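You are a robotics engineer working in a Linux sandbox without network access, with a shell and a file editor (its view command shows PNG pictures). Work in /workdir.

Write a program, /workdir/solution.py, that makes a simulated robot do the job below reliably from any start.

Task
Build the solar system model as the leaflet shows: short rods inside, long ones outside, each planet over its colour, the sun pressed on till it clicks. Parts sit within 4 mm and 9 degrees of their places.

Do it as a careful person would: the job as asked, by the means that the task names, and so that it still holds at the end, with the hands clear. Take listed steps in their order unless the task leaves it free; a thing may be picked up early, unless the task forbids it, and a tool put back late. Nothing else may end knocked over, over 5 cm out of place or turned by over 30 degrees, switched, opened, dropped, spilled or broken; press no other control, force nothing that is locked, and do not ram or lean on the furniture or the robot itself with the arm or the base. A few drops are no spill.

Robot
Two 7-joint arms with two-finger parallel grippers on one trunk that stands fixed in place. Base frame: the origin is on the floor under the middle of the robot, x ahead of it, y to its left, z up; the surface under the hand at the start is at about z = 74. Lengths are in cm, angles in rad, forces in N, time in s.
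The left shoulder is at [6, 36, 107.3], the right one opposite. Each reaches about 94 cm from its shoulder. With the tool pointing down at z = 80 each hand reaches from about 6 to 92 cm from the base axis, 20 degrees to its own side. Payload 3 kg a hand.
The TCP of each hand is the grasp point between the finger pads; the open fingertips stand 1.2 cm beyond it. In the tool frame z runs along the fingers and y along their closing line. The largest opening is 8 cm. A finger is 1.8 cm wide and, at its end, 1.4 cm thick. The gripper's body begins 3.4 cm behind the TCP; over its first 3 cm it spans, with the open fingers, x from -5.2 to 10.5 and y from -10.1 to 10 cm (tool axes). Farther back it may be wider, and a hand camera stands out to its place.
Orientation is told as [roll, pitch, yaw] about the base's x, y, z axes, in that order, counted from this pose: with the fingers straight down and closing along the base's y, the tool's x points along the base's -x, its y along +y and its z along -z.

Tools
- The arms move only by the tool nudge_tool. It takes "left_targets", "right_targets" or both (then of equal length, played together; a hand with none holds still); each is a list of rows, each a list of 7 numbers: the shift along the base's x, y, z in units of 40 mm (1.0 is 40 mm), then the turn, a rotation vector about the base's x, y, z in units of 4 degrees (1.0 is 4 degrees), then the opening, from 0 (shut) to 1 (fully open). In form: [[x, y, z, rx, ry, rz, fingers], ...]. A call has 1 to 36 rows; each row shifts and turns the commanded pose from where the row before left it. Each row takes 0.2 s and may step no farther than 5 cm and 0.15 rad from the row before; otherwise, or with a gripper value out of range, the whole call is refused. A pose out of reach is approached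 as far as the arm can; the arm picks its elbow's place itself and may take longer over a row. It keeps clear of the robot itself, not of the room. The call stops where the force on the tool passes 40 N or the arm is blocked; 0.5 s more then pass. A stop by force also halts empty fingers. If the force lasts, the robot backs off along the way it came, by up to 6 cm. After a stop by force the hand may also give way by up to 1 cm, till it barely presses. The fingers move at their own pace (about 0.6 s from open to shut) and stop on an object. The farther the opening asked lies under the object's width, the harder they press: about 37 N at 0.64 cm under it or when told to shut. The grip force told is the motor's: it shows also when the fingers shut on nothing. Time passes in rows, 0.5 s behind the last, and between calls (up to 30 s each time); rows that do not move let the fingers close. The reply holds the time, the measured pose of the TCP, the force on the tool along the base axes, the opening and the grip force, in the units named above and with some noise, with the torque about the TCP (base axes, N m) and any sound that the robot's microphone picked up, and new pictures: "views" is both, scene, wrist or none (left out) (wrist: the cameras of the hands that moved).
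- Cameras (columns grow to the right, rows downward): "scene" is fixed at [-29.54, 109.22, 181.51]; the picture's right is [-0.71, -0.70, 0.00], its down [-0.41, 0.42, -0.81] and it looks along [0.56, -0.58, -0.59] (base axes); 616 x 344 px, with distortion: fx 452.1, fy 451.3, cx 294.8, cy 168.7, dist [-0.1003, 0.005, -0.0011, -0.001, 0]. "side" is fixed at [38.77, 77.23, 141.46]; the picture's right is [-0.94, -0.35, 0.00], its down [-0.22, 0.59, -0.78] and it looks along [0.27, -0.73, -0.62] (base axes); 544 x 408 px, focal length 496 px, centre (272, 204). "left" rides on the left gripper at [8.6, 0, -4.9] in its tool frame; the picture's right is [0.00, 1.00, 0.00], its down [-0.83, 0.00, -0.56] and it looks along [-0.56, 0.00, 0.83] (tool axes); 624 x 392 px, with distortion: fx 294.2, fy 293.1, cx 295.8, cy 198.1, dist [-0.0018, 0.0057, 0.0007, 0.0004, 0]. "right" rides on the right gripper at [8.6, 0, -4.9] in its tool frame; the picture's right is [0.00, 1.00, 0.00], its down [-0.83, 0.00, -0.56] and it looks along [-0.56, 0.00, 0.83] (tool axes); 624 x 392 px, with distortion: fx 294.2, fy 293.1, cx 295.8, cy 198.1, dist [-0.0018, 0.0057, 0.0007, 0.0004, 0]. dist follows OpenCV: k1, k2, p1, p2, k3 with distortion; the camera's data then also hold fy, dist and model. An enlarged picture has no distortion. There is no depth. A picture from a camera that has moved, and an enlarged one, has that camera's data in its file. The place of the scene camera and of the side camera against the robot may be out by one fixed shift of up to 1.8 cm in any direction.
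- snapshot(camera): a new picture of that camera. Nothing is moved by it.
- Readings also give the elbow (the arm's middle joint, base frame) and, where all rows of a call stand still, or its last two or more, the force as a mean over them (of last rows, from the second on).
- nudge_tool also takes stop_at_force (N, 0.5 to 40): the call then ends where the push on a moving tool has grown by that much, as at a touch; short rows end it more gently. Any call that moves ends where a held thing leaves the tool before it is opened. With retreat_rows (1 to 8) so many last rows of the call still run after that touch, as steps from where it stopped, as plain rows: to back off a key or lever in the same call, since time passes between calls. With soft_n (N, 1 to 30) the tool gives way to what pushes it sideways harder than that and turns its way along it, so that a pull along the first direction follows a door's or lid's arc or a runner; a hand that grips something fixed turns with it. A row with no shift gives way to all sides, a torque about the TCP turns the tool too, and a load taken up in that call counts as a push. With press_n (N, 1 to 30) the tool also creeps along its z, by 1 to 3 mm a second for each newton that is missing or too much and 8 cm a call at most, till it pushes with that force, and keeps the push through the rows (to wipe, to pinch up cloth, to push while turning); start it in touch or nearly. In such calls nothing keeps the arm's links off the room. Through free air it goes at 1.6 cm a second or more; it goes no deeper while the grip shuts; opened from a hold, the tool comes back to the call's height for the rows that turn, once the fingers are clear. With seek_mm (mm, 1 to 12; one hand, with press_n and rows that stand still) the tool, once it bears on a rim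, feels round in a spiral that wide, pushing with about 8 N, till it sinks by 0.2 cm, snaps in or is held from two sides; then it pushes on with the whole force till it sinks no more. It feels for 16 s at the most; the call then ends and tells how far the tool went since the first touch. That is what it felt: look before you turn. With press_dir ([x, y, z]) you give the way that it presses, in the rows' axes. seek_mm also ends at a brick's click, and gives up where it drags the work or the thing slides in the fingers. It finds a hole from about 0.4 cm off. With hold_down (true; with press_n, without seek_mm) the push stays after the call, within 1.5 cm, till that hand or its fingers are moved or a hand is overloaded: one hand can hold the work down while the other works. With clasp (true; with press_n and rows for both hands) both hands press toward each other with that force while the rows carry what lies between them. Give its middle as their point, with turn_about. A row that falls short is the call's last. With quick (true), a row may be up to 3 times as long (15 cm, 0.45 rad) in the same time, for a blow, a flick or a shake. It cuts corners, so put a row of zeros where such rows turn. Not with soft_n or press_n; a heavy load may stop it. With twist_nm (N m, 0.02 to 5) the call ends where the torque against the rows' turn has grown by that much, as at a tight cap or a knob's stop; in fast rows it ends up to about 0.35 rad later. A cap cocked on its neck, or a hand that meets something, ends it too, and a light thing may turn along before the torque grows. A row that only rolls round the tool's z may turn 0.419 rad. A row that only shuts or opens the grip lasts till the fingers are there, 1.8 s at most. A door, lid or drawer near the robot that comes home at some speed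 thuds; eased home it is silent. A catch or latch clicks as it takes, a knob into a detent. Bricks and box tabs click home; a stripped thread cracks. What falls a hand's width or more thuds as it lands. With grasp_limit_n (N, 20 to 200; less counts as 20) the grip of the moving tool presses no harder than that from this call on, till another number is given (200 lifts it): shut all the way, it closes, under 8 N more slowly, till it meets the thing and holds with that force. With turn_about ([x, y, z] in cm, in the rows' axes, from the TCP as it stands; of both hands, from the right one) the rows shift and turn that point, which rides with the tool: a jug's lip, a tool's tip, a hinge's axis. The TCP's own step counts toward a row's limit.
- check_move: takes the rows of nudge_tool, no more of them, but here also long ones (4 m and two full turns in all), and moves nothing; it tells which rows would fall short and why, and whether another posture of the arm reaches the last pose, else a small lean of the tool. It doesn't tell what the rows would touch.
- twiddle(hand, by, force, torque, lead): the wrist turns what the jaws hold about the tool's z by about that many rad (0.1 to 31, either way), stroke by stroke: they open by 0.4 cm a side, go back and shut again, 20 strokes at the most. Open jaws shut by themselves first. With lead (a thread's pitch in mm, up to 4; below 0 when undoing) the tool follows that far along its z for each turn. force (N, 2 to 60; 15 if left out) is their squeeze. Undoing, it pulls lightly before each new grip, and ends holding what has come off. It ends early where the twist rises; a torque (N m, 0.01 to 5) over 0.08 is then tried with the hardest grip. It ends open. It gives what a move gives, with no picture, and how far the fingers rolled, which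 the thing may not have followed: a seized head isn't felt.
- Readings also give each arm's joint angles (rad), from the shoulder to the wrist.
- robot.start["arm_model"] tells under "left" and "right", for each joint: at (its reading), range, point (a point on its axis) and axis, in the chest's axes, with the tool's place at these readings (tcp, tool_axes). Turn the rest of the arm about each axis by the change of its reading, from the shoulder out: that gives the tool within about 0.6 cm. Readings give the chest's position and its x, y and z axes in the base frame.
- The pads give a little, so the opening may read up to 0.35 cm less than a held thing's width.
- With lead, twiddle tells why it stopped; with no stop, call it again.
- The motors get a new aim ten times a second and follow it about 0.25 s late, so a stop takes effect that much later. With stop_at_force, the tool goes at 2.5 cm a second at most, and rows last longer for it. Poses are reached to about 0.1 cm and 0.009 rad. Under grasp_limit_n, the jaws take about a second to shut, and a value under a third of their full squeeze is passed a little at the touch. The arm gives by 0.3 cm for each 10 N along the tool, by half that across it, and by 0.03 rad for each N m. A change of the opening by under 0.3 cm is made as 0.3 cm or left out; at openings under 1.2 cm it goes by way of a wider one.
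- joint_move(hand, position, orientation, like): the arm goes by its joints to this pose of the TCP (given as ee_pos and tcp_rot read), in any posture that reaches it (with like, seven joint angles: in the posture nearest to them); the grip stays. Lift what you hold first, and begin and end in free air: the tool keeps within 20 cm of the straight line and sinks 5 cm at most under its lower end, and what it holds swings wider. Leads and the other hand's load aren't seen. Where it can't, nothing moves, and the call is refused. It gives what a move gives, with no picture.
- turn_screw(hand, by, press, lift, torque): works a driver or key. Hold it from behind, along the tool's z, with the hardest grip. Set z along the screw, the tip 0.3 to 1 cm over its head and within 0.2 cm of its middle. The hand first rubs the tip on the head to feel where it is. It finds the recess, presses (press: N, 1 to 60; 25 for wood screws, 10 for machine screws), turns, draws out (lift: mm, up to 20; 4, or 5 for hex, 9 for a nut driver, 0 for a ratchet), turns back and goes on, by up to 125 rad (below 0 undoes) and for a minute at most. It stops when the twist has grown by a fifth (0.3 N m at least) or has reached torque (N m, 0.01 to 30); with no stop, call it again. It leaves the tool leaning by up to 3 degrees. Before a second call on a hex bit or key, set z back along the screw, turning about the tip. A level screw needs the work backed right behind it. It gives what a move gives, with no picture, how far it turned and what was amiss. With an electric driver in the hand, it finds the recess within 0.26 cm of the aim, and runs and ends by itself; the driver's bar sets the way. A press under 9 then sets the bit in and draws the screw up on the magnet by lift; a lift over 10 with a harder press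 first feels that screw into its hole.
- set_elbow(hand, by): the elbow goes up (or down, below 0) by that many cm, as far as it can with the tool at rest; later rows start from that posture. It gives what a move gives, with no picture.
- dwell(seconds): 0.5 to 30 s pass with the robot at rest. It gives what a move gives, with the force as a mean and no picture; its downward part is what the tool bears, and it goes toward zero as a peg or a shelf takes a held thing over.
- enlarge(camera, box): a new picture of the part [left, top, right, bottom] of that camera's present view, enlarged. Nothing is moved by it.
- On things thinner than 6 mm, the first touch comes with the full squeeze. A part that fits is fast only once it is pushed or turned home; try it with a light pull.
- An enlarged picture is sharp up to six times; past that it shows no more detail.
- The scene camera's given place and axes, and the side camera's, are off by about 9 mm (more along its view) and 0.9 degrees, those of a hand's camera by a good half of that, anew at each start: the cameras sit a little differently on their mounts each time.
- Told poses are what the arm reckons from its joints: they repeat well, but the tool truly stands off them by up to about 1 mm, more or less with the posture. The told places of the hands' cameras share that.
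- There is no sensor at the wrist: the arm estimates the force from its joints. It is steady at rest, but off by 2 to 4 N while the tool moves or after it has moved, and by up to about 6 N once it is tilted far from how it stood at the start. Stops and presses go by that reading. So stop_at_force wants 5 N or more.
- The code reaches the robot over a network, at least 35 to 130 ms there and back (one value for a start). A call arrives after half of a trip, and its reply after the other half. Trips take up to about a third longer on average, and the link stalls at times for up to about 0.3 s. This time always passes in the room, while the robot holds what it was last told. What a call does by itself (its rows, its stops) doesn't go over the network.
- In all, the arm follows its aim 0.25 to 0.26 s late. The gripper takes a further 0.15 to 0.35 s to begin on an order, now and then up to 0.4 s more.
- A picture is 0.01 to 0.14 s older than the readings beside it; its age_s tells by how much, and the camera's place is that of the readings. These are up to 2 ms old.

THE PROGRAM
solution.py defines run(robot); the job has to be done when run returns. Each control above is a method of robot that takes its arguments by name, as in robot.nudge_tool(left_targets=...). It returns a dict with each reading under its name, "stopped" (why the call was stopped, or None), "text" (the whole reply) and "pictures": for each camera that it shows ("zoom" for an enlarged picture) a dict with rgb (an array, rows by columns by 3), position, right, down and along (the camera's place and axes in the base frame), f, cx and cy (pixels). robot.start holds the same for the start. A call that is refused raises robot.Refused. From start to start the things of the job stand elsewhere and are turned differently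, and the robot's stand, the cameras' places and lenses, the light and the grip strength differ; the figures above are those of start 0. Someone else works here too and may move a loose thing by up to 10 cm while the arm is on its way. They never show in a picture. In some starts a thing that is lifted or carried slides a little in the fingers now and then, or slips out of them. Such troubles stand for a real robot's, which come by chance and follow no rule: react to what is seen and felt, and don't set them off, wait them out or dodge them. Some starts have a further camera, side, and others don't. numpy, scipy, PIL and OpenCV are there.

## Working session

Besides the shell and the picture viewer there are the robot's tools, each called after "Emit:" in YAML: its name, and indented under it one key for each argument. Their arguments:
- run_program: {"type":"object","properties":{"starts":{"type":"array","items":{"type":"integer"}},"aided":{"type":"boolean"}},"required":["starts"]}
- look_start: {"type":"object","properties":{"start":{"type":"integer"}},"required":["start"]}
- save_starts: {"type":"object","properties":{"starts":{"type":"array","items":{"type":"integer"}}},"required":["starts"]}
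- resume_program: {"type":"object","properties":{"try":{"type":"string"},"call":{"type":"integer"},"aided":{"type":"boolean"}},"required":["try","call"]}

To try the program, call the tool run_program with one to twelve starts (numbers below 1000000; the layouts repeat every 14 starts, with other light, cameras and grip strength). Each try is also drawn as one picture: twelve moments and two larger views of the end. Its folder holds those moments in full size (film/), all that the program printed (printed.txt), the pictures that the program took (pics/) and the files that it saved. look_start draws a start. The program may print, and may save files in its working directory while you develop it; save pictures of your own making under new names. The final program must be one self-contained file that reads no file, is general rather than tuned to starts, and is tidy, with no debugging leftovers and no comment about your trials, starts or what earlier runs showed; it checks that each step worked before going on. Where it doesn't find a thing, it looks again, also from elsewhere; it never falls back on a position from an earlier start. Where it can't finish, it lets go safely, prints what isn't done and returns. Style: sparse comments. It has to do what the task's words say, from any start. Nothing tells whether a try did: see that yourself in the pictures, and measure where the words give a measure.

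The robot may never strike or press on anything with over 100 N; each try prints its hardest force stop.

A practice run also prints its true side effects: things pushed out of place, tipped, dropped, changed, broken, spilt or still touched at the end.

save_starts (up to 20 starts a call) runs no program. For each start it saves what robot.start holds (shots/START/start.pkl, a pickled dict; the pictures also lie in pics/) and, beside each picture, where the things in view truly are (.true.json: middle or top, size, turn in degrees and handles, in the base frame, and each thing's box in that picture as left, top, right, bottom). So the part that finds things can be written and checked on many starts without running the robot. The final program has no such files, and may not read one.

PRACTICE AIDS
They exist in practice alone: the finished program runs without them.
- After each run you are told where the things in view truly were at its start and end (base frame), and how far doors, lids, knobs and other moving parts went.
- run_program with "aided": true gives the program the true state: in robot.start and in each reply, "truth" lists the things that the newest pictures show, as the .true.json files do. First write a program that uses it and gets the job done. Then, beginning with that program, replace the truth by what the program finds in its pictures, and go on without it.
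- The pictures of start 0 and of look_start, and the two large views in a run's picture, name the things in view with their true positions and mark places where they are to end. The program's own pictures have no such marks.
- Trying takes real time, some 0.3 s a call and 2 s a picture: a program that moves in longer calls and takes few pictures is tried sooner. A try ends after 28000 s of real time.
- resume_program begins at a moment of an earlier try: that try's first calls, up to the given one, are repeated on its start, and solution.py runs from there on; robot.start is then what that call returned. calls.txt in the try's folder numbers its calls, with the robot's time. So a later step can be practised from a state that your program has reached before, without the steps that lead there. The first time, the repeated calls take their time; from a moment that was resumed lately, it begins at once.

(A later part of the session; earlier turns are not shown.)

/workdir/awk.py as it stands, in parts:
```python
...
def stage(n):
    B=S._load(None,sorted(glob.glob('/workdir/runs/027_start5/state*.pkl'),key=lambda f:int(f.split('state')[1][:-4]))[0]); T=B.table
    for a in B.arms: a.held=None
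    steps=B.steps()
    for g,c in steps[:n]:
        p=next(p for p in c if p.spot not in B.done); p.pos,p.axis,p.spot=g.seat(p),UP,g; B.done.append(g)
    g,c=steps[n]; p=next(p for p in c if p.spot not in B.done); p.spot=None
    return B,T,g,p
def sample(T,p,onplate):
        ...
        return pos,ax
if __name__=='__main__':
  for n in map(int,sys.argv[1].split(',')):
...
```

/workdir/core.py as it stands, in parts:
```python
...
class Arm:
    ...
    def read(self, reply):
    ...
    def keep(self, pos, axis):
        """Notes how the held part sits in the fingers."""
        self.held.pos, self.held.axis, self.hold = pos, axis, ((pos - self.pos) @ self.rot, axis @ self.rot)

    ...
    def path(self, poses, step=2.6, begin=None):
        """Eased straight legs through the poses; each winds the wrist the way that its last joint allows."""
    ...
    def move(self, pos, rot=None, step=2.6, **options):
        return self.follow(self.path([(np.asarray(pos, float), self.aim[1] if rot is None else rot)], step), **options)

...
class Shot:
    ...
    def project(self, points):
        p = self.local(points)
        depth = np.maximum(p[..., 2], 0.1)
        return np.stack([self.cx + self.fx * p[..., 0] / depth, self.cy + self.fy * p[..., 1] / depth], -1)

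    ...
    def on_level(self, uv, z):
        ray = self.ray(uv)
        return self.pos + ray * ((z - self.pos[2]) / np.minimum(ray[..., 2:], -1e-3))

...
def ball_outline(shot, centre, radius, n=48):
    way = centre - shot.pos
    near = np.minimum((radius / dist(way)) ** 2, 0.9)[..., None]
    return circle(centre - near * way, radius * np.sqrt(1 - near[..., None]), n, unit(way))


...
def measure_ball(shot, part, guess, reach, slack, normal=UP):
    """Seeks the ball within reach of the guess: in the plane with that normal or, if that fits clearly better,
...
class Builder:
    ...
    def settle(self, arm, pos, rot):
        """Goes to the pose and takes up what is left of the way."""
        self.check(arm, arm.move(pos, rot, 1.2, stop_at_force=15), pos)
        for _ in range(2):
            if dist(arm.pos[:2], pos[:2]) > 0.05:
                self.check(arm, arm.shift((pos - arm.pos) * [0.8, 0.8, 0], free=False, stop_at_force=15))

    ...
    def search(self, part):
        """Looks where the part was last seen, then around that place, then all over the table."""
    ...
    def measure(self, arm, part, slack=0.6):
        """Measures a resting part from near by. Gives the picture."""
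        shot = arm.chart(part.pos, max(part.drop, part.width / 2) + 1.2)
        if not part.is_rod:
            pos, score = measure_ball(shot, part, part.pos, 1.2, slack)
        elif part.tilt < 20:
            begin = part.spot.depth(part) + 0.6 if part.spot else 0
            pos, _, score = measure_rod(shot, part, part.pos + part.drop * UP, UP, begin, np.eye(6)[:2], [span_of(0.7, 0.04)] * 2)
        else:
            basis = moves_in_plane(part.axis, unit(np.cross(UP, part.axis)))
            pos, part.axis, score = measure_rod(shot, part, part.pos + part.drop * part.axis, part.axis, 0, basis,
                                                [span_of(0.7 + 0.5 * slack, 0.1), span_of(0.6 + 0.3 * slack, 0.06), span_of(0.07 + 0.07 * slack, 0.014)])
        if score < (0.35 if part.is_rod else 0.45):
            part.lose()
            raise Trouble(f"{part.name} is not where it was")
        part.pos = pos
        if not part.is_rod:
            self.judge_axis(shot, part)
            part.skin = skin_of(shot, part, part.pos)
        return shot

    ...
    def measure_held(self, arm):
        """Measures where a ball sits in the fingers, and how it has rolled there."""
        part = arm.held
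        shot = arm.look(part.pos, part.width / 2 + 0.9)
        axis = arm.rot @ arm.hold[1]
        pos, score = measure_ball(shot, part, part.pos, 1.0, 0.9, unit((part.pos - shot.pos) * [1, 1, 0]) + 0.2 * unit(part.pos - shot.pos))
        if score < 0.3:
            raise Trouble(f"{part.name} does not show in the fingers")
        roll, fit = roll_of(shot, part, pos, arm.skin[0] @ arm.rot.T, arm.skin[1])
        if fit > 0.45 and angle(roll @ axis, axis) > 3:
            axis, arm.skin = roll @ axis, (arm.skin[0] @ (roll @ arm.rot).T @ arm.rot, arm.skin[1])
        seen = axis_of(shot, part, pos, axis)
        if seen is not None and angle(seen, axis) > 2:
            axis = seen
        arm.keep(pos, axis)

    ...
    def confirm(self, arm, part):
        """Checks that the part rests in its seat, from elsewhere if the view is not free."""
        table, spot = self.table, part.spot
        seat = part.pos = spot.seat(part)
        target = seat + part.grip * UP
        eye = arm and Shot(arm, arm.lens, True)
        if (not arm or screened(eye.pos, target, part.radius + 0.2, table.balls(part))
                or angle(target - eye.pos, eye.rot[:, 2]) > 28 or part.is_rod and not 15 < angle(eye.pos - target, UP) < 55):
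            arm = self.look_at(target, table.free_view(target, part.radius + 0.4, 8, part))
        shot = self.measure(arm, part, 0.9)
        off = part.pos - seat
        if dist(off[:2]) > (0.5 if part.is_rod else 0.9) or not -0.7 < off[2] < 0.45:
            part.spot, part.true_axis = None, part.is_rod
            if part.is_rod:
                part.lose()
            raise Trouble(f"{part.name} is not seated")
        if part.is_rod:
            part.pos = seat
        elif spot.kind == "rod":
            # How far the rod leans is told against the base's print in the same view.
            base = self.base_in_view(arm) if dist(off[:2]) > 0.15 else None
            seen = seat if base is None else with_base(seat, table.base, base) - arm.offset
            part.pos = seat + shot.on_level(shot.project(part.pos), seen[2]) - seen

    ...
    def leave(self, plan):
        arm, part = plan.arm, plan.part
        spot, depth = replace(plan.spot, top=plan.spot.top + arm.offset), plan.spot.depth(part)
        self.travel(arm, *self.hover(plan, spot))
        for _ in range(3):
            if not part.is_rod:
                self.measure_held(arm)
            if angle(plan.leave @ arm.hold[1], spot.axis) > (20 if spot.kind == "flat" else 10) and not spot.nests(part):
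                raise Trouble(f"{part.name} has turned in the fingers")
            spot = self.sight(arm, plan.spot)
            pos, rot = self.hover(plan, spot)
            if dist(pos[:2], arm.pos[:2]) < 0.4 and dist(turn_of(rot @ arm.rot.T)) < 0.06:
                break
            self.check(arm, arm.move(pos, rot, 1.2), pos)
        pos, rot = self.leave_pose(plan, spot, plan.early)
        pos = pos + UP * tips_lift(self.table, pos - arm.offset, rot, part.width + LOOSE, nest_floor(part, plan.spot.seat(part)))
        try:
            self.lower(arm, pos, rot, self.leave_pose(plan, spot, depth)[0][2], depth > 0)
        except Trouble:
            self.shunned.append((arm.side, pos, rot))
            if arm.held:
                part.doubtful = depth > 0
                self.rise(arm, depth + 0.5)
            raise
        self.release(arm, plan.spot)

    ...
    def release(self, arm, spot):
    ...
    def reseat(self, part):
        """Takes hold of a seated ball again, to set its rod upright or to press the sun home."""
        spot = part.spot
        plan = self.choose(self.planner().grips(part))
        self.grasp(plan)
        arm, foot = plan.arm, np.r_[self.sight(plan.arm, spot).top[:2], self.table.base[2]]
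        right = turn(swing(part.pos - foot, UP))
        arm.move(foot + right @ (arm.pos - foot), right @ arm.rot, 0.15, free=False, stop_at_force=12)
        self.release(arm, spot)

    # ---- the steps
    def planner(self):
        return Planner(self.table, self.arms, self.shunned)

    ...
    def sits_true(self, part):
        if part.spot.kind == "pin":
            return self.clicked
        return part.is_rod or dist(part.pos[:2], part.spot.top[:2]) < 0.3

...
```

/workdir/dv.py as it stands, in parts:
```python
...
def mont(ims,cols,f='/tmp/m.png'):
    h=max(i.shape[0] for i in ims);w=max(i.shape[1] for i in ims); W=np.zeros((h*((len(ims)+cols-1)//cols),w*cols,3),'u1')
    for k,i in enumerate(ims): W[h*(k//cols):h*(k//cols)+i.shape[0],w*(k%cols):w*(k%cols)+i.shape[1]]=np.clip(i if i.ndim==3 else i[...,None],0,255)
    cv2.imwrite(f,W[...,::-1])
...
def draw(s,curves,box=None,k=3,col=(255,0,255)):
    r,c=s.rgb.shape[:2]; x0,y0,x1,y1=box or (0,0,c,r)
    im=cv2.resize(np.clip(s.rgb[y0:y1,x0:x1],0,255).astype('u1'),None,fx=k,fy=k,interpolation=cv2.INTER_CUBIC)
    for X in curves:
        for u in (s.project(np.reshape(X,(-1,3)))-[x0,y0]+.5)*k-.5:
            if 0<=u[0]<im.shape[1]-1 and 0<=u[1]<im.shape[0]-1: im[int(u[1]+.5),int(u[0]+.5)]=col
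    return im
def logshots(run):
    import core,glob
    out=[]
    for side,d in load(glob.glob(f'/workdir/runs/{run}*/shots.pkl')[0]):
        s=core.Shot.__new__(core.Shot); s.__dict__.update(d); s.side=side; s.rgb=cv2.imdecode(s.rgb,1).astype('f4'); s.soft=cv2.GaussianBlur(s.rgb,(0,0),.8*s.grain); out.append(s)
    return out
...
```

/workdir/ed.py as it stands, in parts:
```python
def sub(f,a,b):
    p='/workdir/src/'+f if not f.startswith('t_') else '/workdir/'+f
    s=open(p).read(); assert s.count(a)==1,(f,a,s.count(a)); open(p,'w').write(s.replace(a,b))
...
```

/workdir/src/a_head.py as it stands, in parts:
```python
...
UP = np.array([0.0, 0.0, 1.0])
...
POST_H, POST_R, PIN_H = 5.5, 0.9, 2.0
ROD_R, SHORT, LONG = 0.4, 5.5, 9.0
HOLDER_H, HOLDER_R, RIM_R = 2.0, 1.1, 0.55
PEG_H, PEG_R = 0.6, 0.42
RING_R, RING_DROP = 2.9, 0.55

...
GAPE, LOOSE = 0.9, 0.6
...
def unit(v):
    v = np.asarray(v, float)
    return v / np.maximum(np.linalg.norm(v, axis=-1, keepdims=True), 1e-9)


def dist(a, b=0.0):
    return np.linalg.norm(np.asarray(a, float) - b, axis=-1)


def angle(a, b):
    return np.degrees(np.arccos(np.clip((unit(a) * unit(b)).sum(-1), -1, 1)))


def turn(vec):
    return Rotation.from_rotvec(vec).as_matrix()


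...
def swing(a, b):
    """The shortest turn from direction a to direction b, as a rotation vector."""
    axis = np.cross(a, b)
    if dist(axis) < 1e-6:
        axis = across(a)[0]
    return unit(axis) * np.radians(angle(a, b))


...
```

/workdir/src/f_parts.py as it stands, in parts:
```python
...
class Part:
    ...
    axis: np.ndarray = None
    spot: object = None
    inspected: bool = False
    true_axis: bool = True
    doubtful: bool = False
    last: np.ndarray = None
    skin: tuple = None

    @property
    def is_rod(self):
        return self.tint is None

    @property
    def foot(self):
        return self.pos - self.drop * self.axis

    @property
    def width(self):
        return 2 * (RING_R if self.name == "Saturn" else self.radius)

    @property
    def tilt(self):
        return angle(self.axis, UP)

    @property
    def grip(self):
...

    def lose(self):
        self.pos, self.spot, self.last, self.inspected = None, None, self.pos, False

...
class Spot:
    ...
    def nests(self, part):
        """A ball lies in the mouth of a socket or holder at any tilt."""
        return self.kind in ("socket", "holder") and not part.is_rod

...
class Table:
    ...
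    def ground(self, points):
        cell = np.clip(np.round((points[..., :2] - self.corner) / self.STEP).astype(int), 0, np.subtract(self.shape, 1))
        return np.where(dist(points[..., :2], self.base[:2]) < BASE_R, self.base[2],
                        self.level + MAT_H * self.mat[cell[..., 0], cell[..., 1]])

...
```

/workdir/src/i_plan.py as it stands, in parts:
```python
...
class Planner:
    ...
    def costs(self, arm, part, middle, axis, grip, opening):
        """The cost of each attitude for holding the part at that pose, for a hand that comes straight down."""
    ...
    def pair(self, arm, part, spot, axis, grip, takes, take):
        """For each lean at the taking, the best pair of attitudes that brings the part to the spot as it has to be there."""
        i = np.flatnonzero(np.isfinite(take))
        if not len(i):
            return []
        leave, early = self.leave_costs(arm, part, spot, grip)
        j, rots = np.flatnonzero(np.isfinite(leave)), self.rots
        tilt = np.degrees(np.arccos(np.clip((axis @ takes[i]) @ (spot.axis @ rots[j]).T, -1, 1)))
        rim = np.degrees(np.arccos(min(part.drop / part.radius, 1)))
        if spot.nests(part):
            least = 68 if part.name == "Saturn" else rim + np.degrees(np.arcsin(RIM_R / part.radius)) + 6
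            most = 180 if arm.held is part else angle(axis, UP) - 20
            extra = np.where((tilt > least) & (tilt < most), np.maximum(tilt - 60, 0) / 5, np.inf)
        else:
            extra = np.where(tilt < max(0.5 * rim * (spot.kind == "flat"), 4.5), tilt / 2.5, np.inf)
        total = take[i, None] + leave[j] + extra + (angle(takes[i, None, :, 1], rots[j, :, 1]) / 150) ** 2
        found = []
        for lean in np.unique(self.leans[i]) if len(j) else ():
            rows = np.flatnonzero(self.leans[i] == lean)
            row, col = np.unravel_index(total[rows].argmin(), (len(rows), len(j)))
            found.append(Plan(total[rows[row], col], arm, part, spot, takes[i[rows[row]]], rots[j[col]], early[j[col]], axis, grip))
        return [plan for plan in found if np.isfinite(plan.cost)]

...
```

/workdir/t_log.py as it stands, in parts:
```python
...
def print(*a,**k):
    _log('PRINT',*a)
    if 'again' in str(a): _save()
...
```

```bash
cd /workdir && python3 lg.py 033_start49 474-489 | cut -c1-170; awk '$1>=478 && $1<=489' runs/033_start49/calls.txt; python3 lg.py 033_start47 | cut -c1-170 | awk -F'[# ]' '$2>380 || NR==1' | head -60
```

```text
== 033_start49
#477 measure_ball Saturn [-0.04,-0.14,-0.13] 0.98
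#477 axis_of 0.3 vs 0.3
#478 PLAN Saturn [62.97,-39.29,76.4] tilt 0 right rod 5 [69.07,7.12,85.4] 0/20 -23/20 early 0.15 cost 10.4
#481 measure_ball Saturn [-0.0,0.04,-0.0] 0.94
#481 axis_of 0.6 vs 0.6
#486 took 5.56 [0.13,-0.0,-0.19] [0.34,-0.0,-0.94]
#488 call right [62.9,-39.27,87.66] [0.4,0.1,-0.6] 4.56 stopped
#488 PRINT Saturn slipped from the fingers; trying again
#489 TRUTH Saturn [35.6,-27.0,2.2] [1.0,1.0,1.0] tilt 2 believed None
478 853.6 s check_move
479 853.8 s check_move
480 858.4 s nudge_tool
481 858.5 s enlarge
482 861.1 s nudge_tool
483 862.4 s nudge_tool
484 864.4 s nudge_tool
485 866.4 s nudge_tool
486 868.2 s nudge_tool
487 868.4 s check_move
488 870.1 s nudge_tool
489 870.2 s check_move
== 033_start47
#451 call right [68.46,-31.09,86.68] [0.6,-0.7,1.3] 0.0 stopped
#451 PRINT a long rod slipped from the fingers; trying again
#452 TRUTH a long rod [68.5,-31.1,79.1] [-0.13,5.74,0.05] tilt 0 believed 0
#454 SEARCH a long rod [68.39,-31.04,79.05] [0.0,0.0,1.0]
#494 axis_of 148.4 vs 148.4
#495 PLAN Jupiter [54.92,-27.79,76.51] tilt 148 right holder None [68.67,-25.32,76.55] 112/-25 128/60 early 0.00 cost 53.6
#516 axis_of 65.1 vs 4.8
#516 seated Jupiter [-0.22,-0.19,0.0] 65 
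#521 PLAN Jupiter [68.45,-25.51,79.05] tilt 65 left flat None [66.05,-12.5,74.55] -45/50 -128/-15 early 0.00 cost 15.8
#568 axis_of 3.2 vs 3.2
#569 seated Jupiter [0.2,0.1,0.0] 0 true [0.35,0.15]
#574 measure_ball Saturn [-0.37,-0.03,-0.19] 0.98
#586 call right [74.81,-14.32,88.76] [0.5,-1.6,0.6] 0.0 heard: thud | stopped
#586 PRINT Saturn slipped from the fingers; trying again
#587 TRUTH Saturn [70.6,-14.0,76.5] [1.0,1.0,1.0] tilt 130 believed None
#589 loose_poses [(np.float64(0.57),'[70.55,-14.0,76.4]','[0.0,0.0,1.0]'),(np.float64(0.45),'[70.95,-14.0,78.15]','[0.0,0.0,1.0]')]
#592 axis_of 132.1 vs 132.1
#592 SEARCH Saturn [70.58,-14.08,76.55] [0.73,0.15,-0.67]
#595 PLAN Saturn [70.58,-14.08,76.55] tilt 132 left holder None [68.67,-19.48,76.55] 15/15 -38/55 early 0.00 cost 67.6
#598 axis_of 128.5 vs 3.6
#608 roll_of 20.2 0.44
#608 axis_of 92.1 vs 5.1
#611 TRUTH moved Jupiter [88.7,2.9,85.9] [88.9,2.9,85.9] [0,0,0]
#613 PRINT Saturn does not go down; trying again
#614 PLAN Saturn [68.71,-19.53,79.99] tilt 91 left holder None [68.67,-19.48,76.55] -37/56 -38/55 early 0.00 cost 54.3
#617 roll_of 21.5 0.40
#622 PRINT Saturn does not go down; trying again
#623 PLAN Saturn [68.77,-19.52,80.02] tilt 92 left holder None [68.67,-19.48,76.55] -38/55 -38/55 early 0.00 cost 54.3
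#626 TRUTH Saturn held [-0.16,0.15,0.05] tilt 95 believed 92
#626 roll_of 21.5 0.65
#626 axis_of 96.2 vs 4.2
#633 PRINT Saturn does not go down; trying again
#634 PLAN Saturn [68.7,-19.51,79.93] tilt 96 left holder None [68.67,-19.48,76.55] -37/56 -38/55 early 0.00 cost 55.2
#642 PRINT Saturn does not go down; trying again
#643 PLAN Saturn [68.7,-19.58,79.89] tilt 99 left holder None [68.67,-19.48,76.55] -38/56 -38/55 early 0.00 cost 55.8
#646 TRUTH Saturn held [-0.13,0.12,0.11] tilt 103 believed 99
#650 call left [67.84,-18.69,79.42] [3.4,-1.0,0.9] 4.41 stopped
#650 PRINT Saturn slipped from the fingers; trying again
#651 TRUTH Saturn [70.4,-22.7,76.5] [1.0,1.0,1.0] tilt 151 believed None
#655 loose_poses [(np.float64(0.61),'[71.15,-22.6,76.4]','[0.0,0.0,1.0]'),(np.float64(0.54),'[70.95,-22.2,78.15]','[0.0,0.0,1.0]')]
#658 measure_ball Saturn [-0.66,-0.19,-2.42] 0.90
#658 axis_of 156.4 vs 156.4
#658 SEARCH Saturn [70.49,-22.8,73.98] [-0.33,-0.23,-0.92]
#658 PRINT no hand can make the next move; trying again
#661 PRINT no hand can make the next move; trying again
#664 axis_of 154.6 vs 5.5
#664 PRINT no hand can make the next move; trying again
#668 PRINT not done: Saturn,Uranus,Neptune
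```

```bash
cd /workdir && python3 - <<'E'
import glob,re
n=0;takes={}
for f in sorted(glob.glob('runs/02[2-8]*/log.txt')+glob.glob('runs/03[03]*/log.txt')):
    if '026' in f or '025' in f: continue
    L=open(f).read().split('\n'); 
    for i,l in enumerate(L):
        if 'PLAN' in l: plan=l
        if 'took' in l and 'PLAN' in plan:
            took=l; nm=re.search(r'PLAN (.*?) \[',plan)[1]; takes[nm]=takes.get(nm,0)+1
        if 'slipped' in l:
            call=next((x for x in L[i-3:i][::-1] if ' call ' in x),'')
            tr=next((x for x in L[i:i+3] if 'TRUTH' in x),'')
            print(f.split('/')[1][:12],re.search(r'PRINT (.*) slipped',l)[1],'|',re.sub(r'\[[^\]]*\] (?=[\d.]+ )','',call.split('call')[-1]).replace(', ',',')[:150],'|',(re.findall(r'\[[-\d., ]+\]',tr) or [''])[0],re.search(r'#(\d+)',took)[1],re.search(r'#(\d+)',l)[1])
print(takes)
E
grep -h "took" runs/0{28,33}*/log.txt | awk '$4>5.2 && $4<5.9 {print $4}' | sort | uniq -c | tr '\n' ' '
```

```text
022_start5 the sun |  right [81.91,-30.36,88.04] 2.94 stopped in row 6 (right hand): the held thing left the tool; the commanded pose  |  63 65
028_start31 Jupiter |  right [79.73,-18.94,89.07] 1.32 stopped in row 7 (right hand): the held thing left the tool; the commanded pose  | [83.8, -15.6, 77.2] 396 398
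028_start32 a short rod |  left [70.43,23.43,87.67] 0.0 stopped in row 11 (left hand): the held thing left the tool; the commanded pose  | [69.8, 27.9, 77.3] 143 145
028_start33 Mars |  left [74.55,36.3,87.15] 0.0 stopped in row 6 (left hand): the held thing left the tool; the commanded pose i | [66.9, 35.4, 75.8] 262 264
028_start33 Mars |  right [72.03,-5.38,85.07] 0.0 stopped in row 9 (right hand): the held thing left the tool; the commanded pose  | [66.8, -4.2, 77.6] 323 325
028_start33 a long rod |  left [84.59,12.68,97.15] 0.0 heard: thud | stopped in row 23 (left hand): the held thing left the tool; the c | [83.0, 9.6, 80.9] 417 419
028_start36 a long rod |  right [72.48,-29.89,89.14] 0.0 stopped in row 5 (right hand): the held thing left the tool; the commanded pose  | [73.4, -28.0, 75.0] 355 357
028_start39 a short rod |  right [72.99,13.81,91.56] 0.0 heard: thud | stopped in row 16 (right hand): the held thing left the tool; the  | [69.3, 15.1, 76.8] 115 118
030_start39 Mercury |  left [66.99,10.87,79.15] 0.0 stopped in row 24 (left hand): the held thing left the tool; the commanded pose  | [65.7, 11.1, 77.4] 270 274
033_start41 Mars |  left [78.17,21.71,84.44] 0.0 stopped in row 4 (left hand): the held thing left the tool; the commanded pose i | [71.5, 17.1, 75.8] 276 278
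033_start45 the sun |  right [84.29,-33.7,87.49] 0.0 stopped in row 5 (right hand): the held thing left the tool; the commanded pose  |  65 67
033_start47 Earth |  left [64.92,19.35,85.3] 0.0 stopped in row 7 (left hand): the held thing left the tool; the commanded pose i | [65.8, 31.5, 76.2] 240 242
033_start47 a long rod |  right [68.46,-31.09,86.68] 0.0 stopped in row 6 (right hand): the held thing left the tool; the commanded pose  | [68.5, -31.1, 79.1] 430 451
033_start47 Saturn |  right [74.81,-14.32,88.76] 0.0 heard: thud | stopped in row 22 (right hand): the held thing left the tool; the  | [70.6, -14.0, 76.5] 584 586
033_start47 Saturn |  left [67.84,-18.69,79.42] 4.41 stopped in row 6 (left hand): the held thing left the tool; the commanded pose i | [70.4, -22.7, 76.5] 605 650
033_start49 Mars |  right [62.96,28.46,82.81] 0.0 stopped in row 17 (right hand): the held thing left the tool; the commanded pose | [65.1, 33.0, 75.8] 293 296
033_start49 Saturn |  right [62.9,-39.27,87.66] 4.56 stopped in row 6 (right hand): the held thing left the tool; the commanded pose  | [35.6, -27.0, 2.2] 486 488
{'the sun': 32, 'a short rod': 122, 'Mercury': 33, 'Venus': 37, 'Earth': 31, 'Mars': 48, 'a long rod': 108, 'Jupiter': 40, 'Saturn': 29, 'Uranus': 23, 'Neptune': 30}
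      1 5.4       1 5.42       1 5.45       1 5.48       1 5.49       4 5.56       1 5.57       2 5.58       4 5.59       5 5.6       2 5.61       3 5.62       1 5.63       6 5.64       1 5.65       3 5.68       2 5.69 
```

```bash
cd /workdir && for s in 41 42 43 44 45 48 50; do python3 lg.py 033_start$s | grep -v "axis_of\|roll_of\|loose_poses\|^#[0-9]* sight" | cut -c1-140 | head -24; done
```

```text
== 033_start41
#97 call right [84.13,-14.97,82.79] [0.8,-0.4,-0.8] 0.7 stopped
#278 call left [78.17,21.71,84.44] [-0.1,-1.0,-2.1] 0.0 stopped
#278 PRINT Mars slipped from the fingers; trying again
#279 TRUTH Mars [71.5,17.1,75.8] [1.0,1.0,1.0] tilt 48 believed None
#284 SEARCH Mars [71.51,16.99,75.56] [0.0,0.0,1.0]
#298 TRUTH Mars held [0.12,0.06,0.23] tilt 48 believed 0
#302 call right [73.92,-17.52,83.34] [-1.4,-1.5,0.5] 2.32 stopped
#355 PRINT Mars does not go down; trying again
#360 TRUTH Mars held [0.16,-0.13,0.01] tilt 81 believed 85
#381 examine [0.11,0.02,0.42] [0.0,1.0,-0.0] False
#384 PLAN Mars [70.39,-5.39,95.74] tilt 90 right holder None [69.5,10.54,76.51] -90/-25 -45/20 early 0.00 cost 52.2
#387 TRUTH Mars held [0.08,0.18,0.16] tilt 47 believed 90
#391 TRUTH Mars [69.4,10.7,77.5] [-0.04,0.27,-0.2] tilt 51 believed 90
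#393 seated Mars [-0.05,0.01,0.0] 90 
#396 PLAN Mars [69.45,10.55,77.61] tilt 90 left flat None [68.42,-10.5,76.31] 45/55 -180/-35 early 0.00 cost 17.9
#403 TRUTH Mars [69.5,10.7,77.7] [0.12,0.16,0.09] tilt 50 believed 90
#407 TRUTH Mars held [-0.0,0.05,-0.06] tilt 140 believed 0
#412 TRUTH Mars [68.6,-10.3,77.6] [0.13,0.19,-0.15] tilt 136 believed 0
#418 measure_ball Mars [0.18,0.16,0.39] 0.96
#419 PLAN Mars [68.6,-10.34,77.54] tilt 137 right socket 5 [69.9,-4.42,77.81] -180/-15 -68/55 early 0.00 cost 52.8
#440 seated Mars [0.01,0.01,0.0] 67 true [0.13,0.03]
#443 PLAN Mars [69.91,-4.41,78.91] tilt 67 left flat None [68.42,-10.5,76.31] -53/10 15/65 early 0.00 cost 24.9
#458 TRUTH Mars [68.2,-10.4,77.5] [-0.19,0.13,-0.22] tilt 0 believed 12
== 033_start42
#97 TRUTH a short rod held [-0.13,-0.34,0.1] tilt 0 believed 0
#101 call right [83.32,1.52,82.74] [-2.2,2.8,-0.7] 0.71 stopped
#165 TRUTH a short rod [73.3,6.0,82.4] [0.11,6.98,3.36] tilt 1 believed 0
#228 check left hand would fall short: row 5,6,7,8,9,10,11,12,13,14,15,16,17,18,19,20,21,22,23,24,25,26,27,28,29,30,31 (row 5: joint 5,6 at 
#241 UNWIND left
#254 TRUTH Earth held [-0.02,0.04,0.26] tilt 0 believed 1
#316 measure_rod [-0.1,0.0,0.0] tilt 0.0 0.49
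#489 PRINT the model is built
== 033_start43
#181 TRUTH Mercury [72.1,39.9,75.9] [-0.13,0.06,0.41] tilt 14 believed 0
#185 TRUTH Mercury held [0.0,-0.03,0.41] tilt 14 believed 0
#185 PRINT Mercury has turned in the fingers; trying again
#186 PLAN Mercury [73.33,5.88,84.79] tilt 14 left flat None [66.05,19.53,74.54] 0/15 -38/15 early 0.00 cost 16.8
#192 TRUTH Mercury [66.0,19.4,75.6] [-0.08,-0.11,-0.34] tilt 0 believed 12
#208 TRUTH Mercury held [0.05,0.03,0.19] tilt 3 believed 0
#495 PRINT the model is built
== 033_start44
#182 TRUTH Mercury [73.5,16.1,75.8] [0.1,-0.0,0.36] tilt 7 believed 0
#186 TRUTH Mercury held [0.02,-0.03,0.37] tilt 6 believed 0
#274 TRUTH Mars held [0.09,0.02,0.27] tilt 1 believed 1
#297 call left [84.77,3.28,86.22] [0.8,-0.6,0.6] 0.7 stopped
#396 seated Jupiter [0.3,0.07,0.0] 0 true [0.45,0.15]
#405 TRUTH Jupiter held [0.13,-0.05,0.13] tilt 3 believed 0
#409 measure_ball Jupiter [0.41,0.15,-0.02] 0.96
#410 seated Jupiter [0.37,0.18,0.0] 0 true [0.45,0.25]
#410 RESEAT Jupiter
#419 TRUTH Jupiter held [0.11,0.02,0.23] tilt 3 believed 0
#421 TRUTH moved Jupiter [88.9,-7.1,85.9] [88.5,-7.2,85.9] [0,0,0]
#423 RESEAT Jupiter
#426 measure_ball Saturn [-0.37,-0.12,-0.23] 0.97
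#433 TRUTH moved Jupiter [88.5,-7.2,85.9] [88.6,-7.0,85.9] [0,0,0]
#473 PLAN Neptune [55.8,-30.05,75.64] tilt 135 right holder None [68.64,-29.48,76.5] 23/-20 128/55 early 0.00 cost 54.9
#494 seated Neptune [-0.12,-0.03,0.0] 55 
#495 PLAN Neptune [68.52,-29.51,78.15] tilt 55 right flat None [67.52,-11.92,76.3] 120/-15 15/40 early 0.00 cost 17.3
#551 measure_ball Jupiter [0.46,0.07,0.02] 0.94
#552 seated Jupiter [0.48,0.07,0.0] 0 true [0.45,0.15]
#555 measure_ball Jupiter [0.49,0.13,0.03] 0.93
#556 seated Jupiter [0.42,0.06,0.0] 0 true [0.45,0.15]
#579 TRUTH Jupiter held [0.06,0.03,0.11] tilt 3 believed 0
#584 seated Jupiter [0.27,0.12,0.0] 0 true [0.45,0.15]
== 033_start45
#67 call right [84.29,-33.7,87.49] [0.9,0.0,0.4] 0.0 stopped
#67 PRINT the sun slipped from the fingers; trying again
#73 SEARCH the sun [86.35,-32.97,77.26] [0.0,0.0,1.0]
#88 examine [-0.01,0.0,0.35] [0.82,0.54,-0.21] True
#99 call right [78.32,1.22,86.49] [-1.0,-1.1,0.1] 5.56 stopped
#122 TRUTH base [78.1,0.5,79.2] -90.0
#127 measure_ball the sun [-0.32,-0.47,-0.02] 0.97
#127 seated the sun [-0.33,-0.47,0.0] 0 
#152 PRINT the base has moved; trying again
#221 TRUTH a short rod [72.9,0.6,82.4] [0.06,7.08,3.28] tilt 1 believed 0
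#244 TRUTH Mercury held [0.03,0.02,0.19] tilt 5 believed 0
#259 PLAN Venus [82.44,20.75,75.81] tilt 0 left flat None [67.56,-2.03,76.37] -23/25 15/25 early 0.00 cost 22.5
#423 TRUTH a long rod [68.8,6.6,84.3] [-15.74,-6.05,3.43] tilt 1 believed 0
#428 call right [68.6,6.65,86.2] [-0.4,0.2,-0.6] 0.69 stopped
#463 TRUTH Jupiter held [-0.01,0.02,-0.23] tilt 4 believed 0
#474 measure_ball Saturn [-0.35,-0.01,-0.26] 0.97
#493 TRUTH Saturn held [-0.01,-0.03,-0.0] tilt 4 believed 0
#509 TRUTH Uranus [83.0,-20.7,76.4] [-3.28,4.73,0.09] tilt 0 believed 0
#510 measure_ball Uranus [0.39,0.01,-0.01] 0.03
#510 PRINT Uranus is not where it was; trying again
#518 SEARCH Uranus [83.03,-20.72,76.21] [0.0,0.0,1.0]
#587 PRINT the model is built
== 033_start48
#70 call right [78.42,-3.75,86.64] [-0.8,-0.7,-0.5] 5.6 stopped
#137 measure_rod [-0.19,0.0,0.0] tilt 0.0 0.39
#147 call left [77.96,3.8,82.68] [0.3,2.4,1.6] 0.7 stopped
#192 TRUTH Mercury [78.9,27.0,75.6] [4.41,-6.26,0.13] tilt 0 believed 0
#193 measure_ball Mercury [-1.18,-0.3,0.08] 0.11
#193 PRINT Mercury is not where it was; trying again
#199 SEARCH Mercury [78.86,27.08,75.32] [0.0,0.0,1.0]
#227 PLAN Venus [73.98,25.58,75.77] tilt 0 left flat None [66.04,9.62,74.52] 165/15 142/15 early 0.00 cost 16.0
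#402 PLAN Jupiter [54.27,-26.02,76.48] tilt 149 right holder None [68.62,-24.4,76.52] -60/-25 -38/65 early 0.00 cost 53.3
#420 seated Jupiter [0.16,0.21,0.0] 58 
#421 PLAN Jupiter [68.78,-24.19,79.02] tilt 58 right flat None [76.54,-21.88,74.52] 135/50 82/-5 early 0.00 cost 15.5
#540 seated Mercury [0.31,-0.08,0.0] 0 true [0.0,-0.0]
#578 PRINT the model is built
== 033_start50
#86 measure_rod [-0.16,0.13,0.0] tilt 0.0 0.47
#133 TRUTH a short rod [77.8,3.6,82.5] [-5.41,11.94,3.4] tilt 1 believed 0
#198 PLAN Venus [76.19,31.93,75.8] tilt 0 left flat None [66.01,9.5,74.55] 158/15 142/15 early 0.00 cost 18.4
#200 TRUTH Venus [81.8,30.8,75.9] [5.61,-1.13,0.0] tilt 0 believed 0
#201 measure_ball Venus [0.3,-0.42,0.03] 0.06
#201 PRINT Venus is not where it was; trying again
#207 SEARCH Venus [81.84,30.82,75.8] [0.0,0.0,1.0]
#208 PLAN Venus [81.84,30.82,75.8] tilt 0 left flat None [66.01,9.5,74.55] 75/15 142/15 early 0.00 cost 19.0
#515 PRINT the model is built
```

```bash
cd /workdir && python3 lg.py 033_start44 376-434 | grep -v "Saturn\|roll_of" | cut -c1-120;  python3 lg.py 033_start44 556-650 | grep -i "jup\|sight\|call" | cut -c1-120; python3 lg.py 033_start47 550-569 | cut -c1-120
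```

```text
== 033_start44
#377 measure_ball Jupiter [-0.19,0.07,-0.0] 0.98
#377 axis_of 0.1 vs 0.1
#378 PLAN Jupiter [73.33,-32.85,76.9] tilt 0 right rod 4 [88.46,-7.15,85.3] 0/25 15/25 early 0.15 cost 7.8
#381 measure_ball Jupiter [-0.06,-0.01,0.0] 0.89
#381 axis_of 0.6 vs 0.6
#386 took 4.96 [-0.08,-0.0,0.31] [0.42,-0.0,-0.91]
#389 TRUTH Jupiter held [0.04,-0.02,0.13] tilt 0 believed 0
#389 measure_ball Jupiter [-0.03,-0.01,0.14] 0.87
#389 axis_of 2.1 vs 2.2
#389 held [-0.05,-0.0,0.17] [0.46,-0.01,-0.89]
#390 fit_base [78.56,-8.9,76.34,0.0] 0.82
#390 sight [0.04,-0.02,-0.02]
#392 call right [88.55,-7.16,86.02] [0.1,2.2,-3.5] 4.95 
#395 measure_ball Jupiter [0.29,0.05,-0.02] 0.95
#395 axis_of 4.0 vs 4.0
#396 fit_base [78.51,-8.87,76.35,-0.0] 0.78
#396 seated Jupiter [0.3,0.07,0.0] 0 true [0.45,0.15]
#397 PLAN Jupiter [88.76,-7.09,85.7] tilt 0 right rod 4 [88.46,-7.15,85.3] 15/25 15/25 early 0.00 cost 1.7
#400 measure_ball Jupiter [0.02,0.03,-0.0] 0.96
#400 axis_of 4.2 vs 4.2
#405 TRUTH Jupiter held [0.13,-0.05,0.13] tilt 3 believed 0
#405 fit_base [78.54,-8.86,76.36,0.0] 0.83
#405 sight [0.02,0.01,0.0]
#406 call right [88.36,-7.13,86.04] [-1.0,2.9,-1.7] 4.95 
#409 measure_ball Jupiter [0.41,0.15,-0.02] 0.96
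#409 axis_of 1.5 vs 1.5
#410 fit_base [78.58,-8.91,76.36,0.0] 0.78
#410 seated Jupiter [0.37,0.18,0.0] 0 true [0.45,0.25]
#410 RESEAT Jupiter
#411 PLAN Jupiter [88.83,-6.97,85.7] tilt 0 right rod 4 [88.46,-7.15,85.3] 7/30 7/30 early 0.00 cost 1.8
#414 measure_ball Jupiter [-0.0,-0.08,0.11] 0.98
#414 axis_of 3.9 vs 3.9
#419 TRUTH Jupiter held [0.11,0.02,0.23] tilt 3 believed 0
#419 fit_base [78.55,-8.89,76.34,0.0] 0.88
#419 sight [0.03,-0.03,-0.02]
#420 call right [88.29,-7.18,85.95] [-0.3,2.9,-1.9] 5.04 
#421 TRUTH moved Jupiter [88.9,-7.1,85.9] [88.5,-7.2,85.9] [0,0,0]
#423 measure_ball Jupiter [-0.01,0.0,0.11] 0.97
#423 axis_of 1.5 vs 1.5
#423 seated Jupiter [-0.05,-0.0,0.0] 0 true [0.05,0.05]
#423 RESEAT Jupiter
#426 axis_of 0.6 vs 0.6
#430 axis_of 0.4 vs 0.4
#433 TRUTH moved Jupiter [88.5,-7.2,85.9] [88.6,-7.0,85.9] [0,0,0]
#556 seated Jupiter [0.42,0.06,0.0] 0 true [0.45,0.15]
#570 PLAN Jupiter [88.9,-7.13,85.71] tilt 0 right rod 4 [88.48,-7.19,85.31] 15/30 15/30 early 0.00 cost 1.8
#573 measure_ball Jupiter [-0.05,0.07,0.0] 0.96
#579 TRUTH Jupiter held [0.06,0.03,0.11] tilt 3 believed 0
#579 sight [0.03,0.02,-0.04]
#580 call right [88.38,-7.17,86.11] [-0.3,3.5,-1.6] 4.94 
#583 measure_ball Jupiter [0.28,0.14,-0.01] 0.97
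#584 seated Jupiter [0.27,0.12,0.0] 0 true [0.45,0.15]
#584 RESEAT Jupiter
#593 measure_ball Jupiter [0.46,0.04,0.02] 0.93
#594 seated Jupiter [0.47,0.07,0.0] 0 true [0.45,0.15]
#597 measure_ball Jupiter [0.43,0.09,0.02] 0.94
#598 seated Jupiter [0.41,0.08,0.0] 0 true [0.45,0.15]
#612 PLAN Jupiter [88.87,-7.08,85.71] tilt 0 right rod 4 [88.46,-7.16,85.31] 15/30 15/30 early 0.00 cost 1.8
#615 measure_ball Jupiter [-0.04,0.04,0.0] 0.96
#621 TRUTH Jupiter held [0.07,0.01,0.11] tilt 3 believed 0
#621 sight [0.02,0.08,-0.03]
#622 call right [88.27,-7.1,86.08] [-0.1,4.1,-1.9] 4.94 
#623 TRUTH moved Jupiter [88.9,-7.1,85.9] [88.5,-7.3,85.9] [0,0,0]
#625 measure_ball Jupiter [0.1,-0.09,-0.0] 0.97
#625 seated Jupiter [0.1,-0.09,0.0] 0 true [0.05,-0.05]
#625 RESEAT Jupiter
#634 measure_ball Jupiter [0.22,-0.11,-0.25] 0.95
#635 seated Jupiter [0.11,-0.13,-0.0] 0 true [0.05,-0.05]
== 033_start47
#551 PLAN Jupiter [66.18,-12.35,76.95] tilt 0 left rod 4 [88.5,2.75,85.35] 38/30 -23/30 early 0.15 cost 6.0
#554 measure_ball Jupiter [-0.01,-0.02,0.0] 0.92
#554 axis_of 1.7 vs 1.7
#559 took 4.98 [-0.01,0.0,0.35] [0.5,-0.0,-0.87]
#562 TRUTH Jupiter held [-0.04,0.02,0.09] tilt 0 believed 0
#562 measure_ball Jupiter [0.0,-0.04,-0.07] 0.84
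#562 roll_of 10.8 0.96
#562 axis_of 2.3 vs 2.4
#562 held [-0.03,0.04,0.42] [0.46,-0.01,-0.89]
#563 fit_base [78.56,1.0,76.36,0.0] 0.81
#563 sight [0.02,-0.01,0.0]
#565 call left [88.39,2.85,86.21] [2.3,-0.7,3.3] 4.98 
#568 measure_ball Jupiter [0.23,0.11,-0.01] 0.96
#568 axis_of 3.2 vs 3.2
#569 fit_base [78.57,1.0,76.36,0.0] 0.80
#569 seated Jupiter [0.2,0.1,0.0] 0 true [0.35,0.15]
```

```bash
cd /workdir && python3 - <<'E'
import glob,re,collections
D=collections.defaultdict(list)
for f in sorted(glob.glob('runs/028*/log.txt')+glob.glob('runs/033*/log.txt')):
    L=open(f).read().split('\n'); first=False
    for i,l in enumerate(L):
        if 'took' in l: first=True
        m=re.search(r'TRUTH (\w+) held .* tilt (\d+) believed (\d+)',l)
        if m and first and m[3]=='0':
            first=False
            a=next((re.search(r'axis_of ([\d.]+) vs',x) for x in L[i:i+5] if 'axis_of' in x),None)
            D[m[1]].append(f"{m[2]}:{a[1] if a else '-'}")
for k,v in D.items():
    if k in('Jupiter','Saturn','Uranus'): print(k,' '.join(sorted(v)))
E
```

```text
Jupiter 0:0.2 0:0.4 0:0.8 0:1.0 0:1.5 0:1.5 0:2.1 0:2.2 0:2.3 0:2.6 0:4.2 0:4.3 180:2.0 1:0.7 1:1.8 1:2.4 1:2.7 3:- 4:4.0
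Saturn 0:0.1 0:1.0 0:3.6 1:0.7 1:0.9 1:1.4 1:1.5 1:1.6 1:1.7 1:10.5 1:2.0 1:2.1 1:3.3 1:4.3 2:2.3 2:2.7
Uranus 0:- 0:- 0:- 0:- 0:0.2 0:0.6 0:0.7 0:1.0 0:1.1 0:2.1 0:3.0 19:- 1:- 1:0.6 1:1.1
```

```bash
cd /workdir && cat > /tmp/b.py <<'E'
import sys; sys.path.insert(0,'/workdir')
from dv import *
from core import *
L={s.n:s for s in logshots('033_start47')}
ims=[]
for n,cs in ((592,[(70.58,-14.08,76.55)]),(658,[(70.49,-22.8,73.98),(70.45,-22.75,76.55)]),(608,[])):
    s=L[n]; im=draw(s,[ball_outline(s,np.array(c),1.995,90).points for c in cs],k=1); ims.append(cv2.resize(im,(480,302)))
mont(ims,3)
E
python3 /tmp/b.py
```

```text
(no output)
```

View /tmp/m.png

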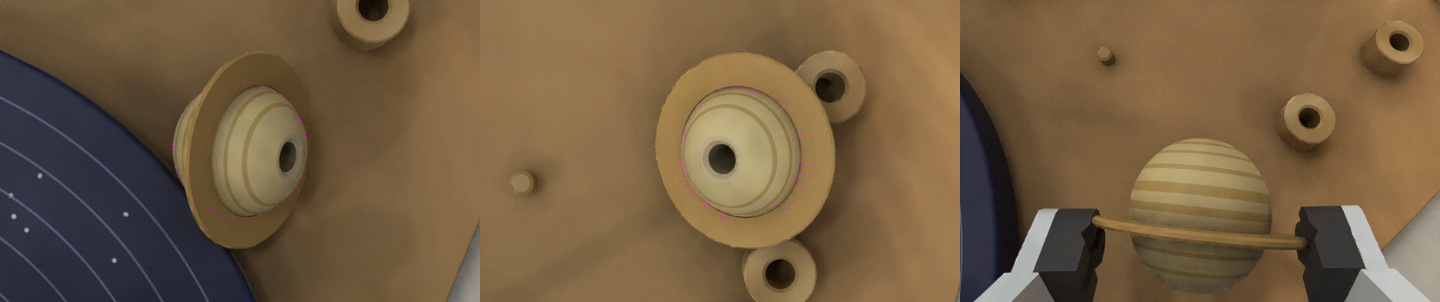

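```bash
cd /workdir && cat > /tmp/e.py <<'E'
from ed import *
sub('f_parts.py','''    def lose(self):
''','''    @property
    def leeway(self):
        """How far tilted it may be set on a flat place, and how far it has to be to lie in a mouth (degrees)."""
        if self.name == "Saturn":
            return 30, 114
        rim = np.degrees(np.arccos(min(self.drop / self.radius, 1)))
        return max(0.5 * rim, 4.5), rim + np.degrees(np.arcsin(min(RIM_R / self.radius, 1))) + 6

    def lose(self):
''')
sub('i_plan.py','''        rim = np.degrees(np.arccos(min(part.drop / part.radius, 1)))
        if spot.nests(part):
            least = 68 if part.name == "Saturn" else rim + np.degrees(np.arcsin(RIM_R / part.radius)) + 6
            most = 180 if arm.held is part else angle(axis, UP) - 20
            extra = np.where((tilt > least) & (tilt < most), np.maximum(tilt - 60, 0) / 5, np.inf)
        else:
            extra = np.where(tilt < max(0.5 * rim * (spot.kind == "flat"), 4.5), tilt / 2.5, np.inf)
''','''        on_flat, least = part.leeway
        if spot.nests(part):
            most = 180 if arm.held is part else max(angle(axis, UP) - 20, 0 if part.spot else least + 10)
            extra = np.where((tilt > least) & (tilt < most), np.maximum(tilt - 60, 0) / 5, np.inf)
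        else:
            extra = np.where(tilt < (on_flat if spot.kind == "flat" else 4.5), tilt / 2.5, np.inf)
''')
sub(J,'''> (20 if spot.kind == "flat" else 10) and not''','''> 7 + (part.leeway[0] if spot.kind == "flat" else 3) and not''')
sub(J,'''            pos, score = measure_ball(shot, part, part.pos, 1.2, slack)
''','''            pos, score = measure_ball(shot, part, part.pos, 1.2, slack)
            if pos[2] < self.table.ground(pos) + part.drop - 0.4:
                pos = shot.on_level(shot.project(pos), self.table.ground(pos) + part.drop)
''')
sub(J,'''        if seen is not None and angle(seen, axis) > 2:
''','''        if seen is not None and angle(seen, axis) > 5:
''')
sub(J,'''        right = turn(swing(part.pos - foot, UP))
        arm.move(foot + right @ (arm.pos - foot), right @ arm.rot, 0.15, free=False, stop_at_force=12)
        self.release(arm, spot)
''','''        if spot.kind == "rod":
            right = turn(unit(swing(part.pos - foot, UP)) * ROD_PLAY)
            self.settle(arm, foot + right @ (arm.pos - foot), right @ arm.rot)
        self.release(arm, spot)
''')
sub('a_head.py','''ROD_R, SHORT, LONG = 0.4, 5.5, 9.0
''','''ROD_R, SHORT, LONG = 0.4, 5.5, 9.0
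# How far a rod can lean in its socket, in rad.
ROD_PLAY = 0.047
''')
sub(J,"dist(part.pos[:2], part.spot.top[:2]) < 0.3","dist(part.pos[:2], part.spot.top[:2]) < (0.27 if part.spot.index > 3 else 0.4)")
E
python3 -c "exec(open('/tmp/e.py').read())" && python3 mk.py t_log.py && cat > dead.py <<'E'
from awk import *
def can(B,p):
    P=B.planner()
    return any(np.isfinite(P.costs(a,p,p.pos,s*p.axis,gr,p.width+GAPE)).any() for a in B.arms for s in ((1,-1) if p.is_rod else (1,)) for gr in ((p.grip,p.grip/2,0) if p.is_rod else (p.grip,)))
if __name__=='__main__':
 for n in map(int,sys.argv[1].split(',')):
    B,T,g,p=stage(n); out=[]
    for _ in range(int(sys.argv[2])):
        p.pos,p.axis=sample(T,p,1)
        if can(B,p): out.append('ok'); continue
        seated=[q for q in T.parts[1:] if q.spot and q.spot.on_base]; keep={q:q.pos for q in T.parts}
        for q in seated: q.pos=None
        why='several'
        if not can(B,p):
            T.parts[0].pos=None; why='sun' if can(B,p) else 'fixed'; why+=str((p.pos[:2]-T.base[:2]).round().astype(int).tolist()).replace(' ','')
        else:
            for k in range(8):
                for q in seated: q.pos=None if q.spot.index==k else keep[q]
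                if can(B,p): why='one'; break
        for q in keep: q.pos=keep[q]
        out.append(why)
    print(n,p.name,{k:out.count(k) for k in('ok','one','several')},[o for o in out if '[' in o],flush=True)
E
(python3 dead.py 4,8 24 > /tmp/o1 & python3 dead.py 12,14 24 > /tmp/o2; wait); cat /tmp/o1 /tmp/o2
```

```text
4 a short rod {'ok': 12, 'one': 5, 'several': 0} ['fixed[6,1]', 'fixed[5,4]', 'fixed[6,1]', 'fixed[12,-4]', 'fixed[8,-7]', 'fixed[12,-4]', 'sun[6,3]']
8 Mars {'ok': 11, 'one': 2, 'several': 0} ['sun[-4,-2]', 'sun[10,-7]', 'fixed[9,-2]', 'sun[2,2]', 'fixed[13,2]', 'sun[2,-5]', 'fixed[4,0]', 'fixed[8,0]', 'fixed[9,-3]', 'sun[0,-2]', 'sun[8,-5]']
12 a long rod {'ok': 12, 'one': 3, 'several': 3} ['sun[5,4]', 'fixed[12,-4]', 'fixed[12,-4]', 'sun[6,3]', 'fixed[13,2]', 'fixed[8,2]']
14 Saturn {'ok': 9, 'one': 2, 'several': 0} ['fixed[9,-2]', 'fixed[5,-8]', 'fixed[-3,-12]', 'fixed[-1,11]', 'fixed[8,0]', 'sun[9,-3]', 'fixed[8,-5]', 'fixed[13,0]', 'fixed[12,5]', 'fixed[6,2]', 'sun[10,8]', 'sun[6,6]', 'fixed[7,4]']
```

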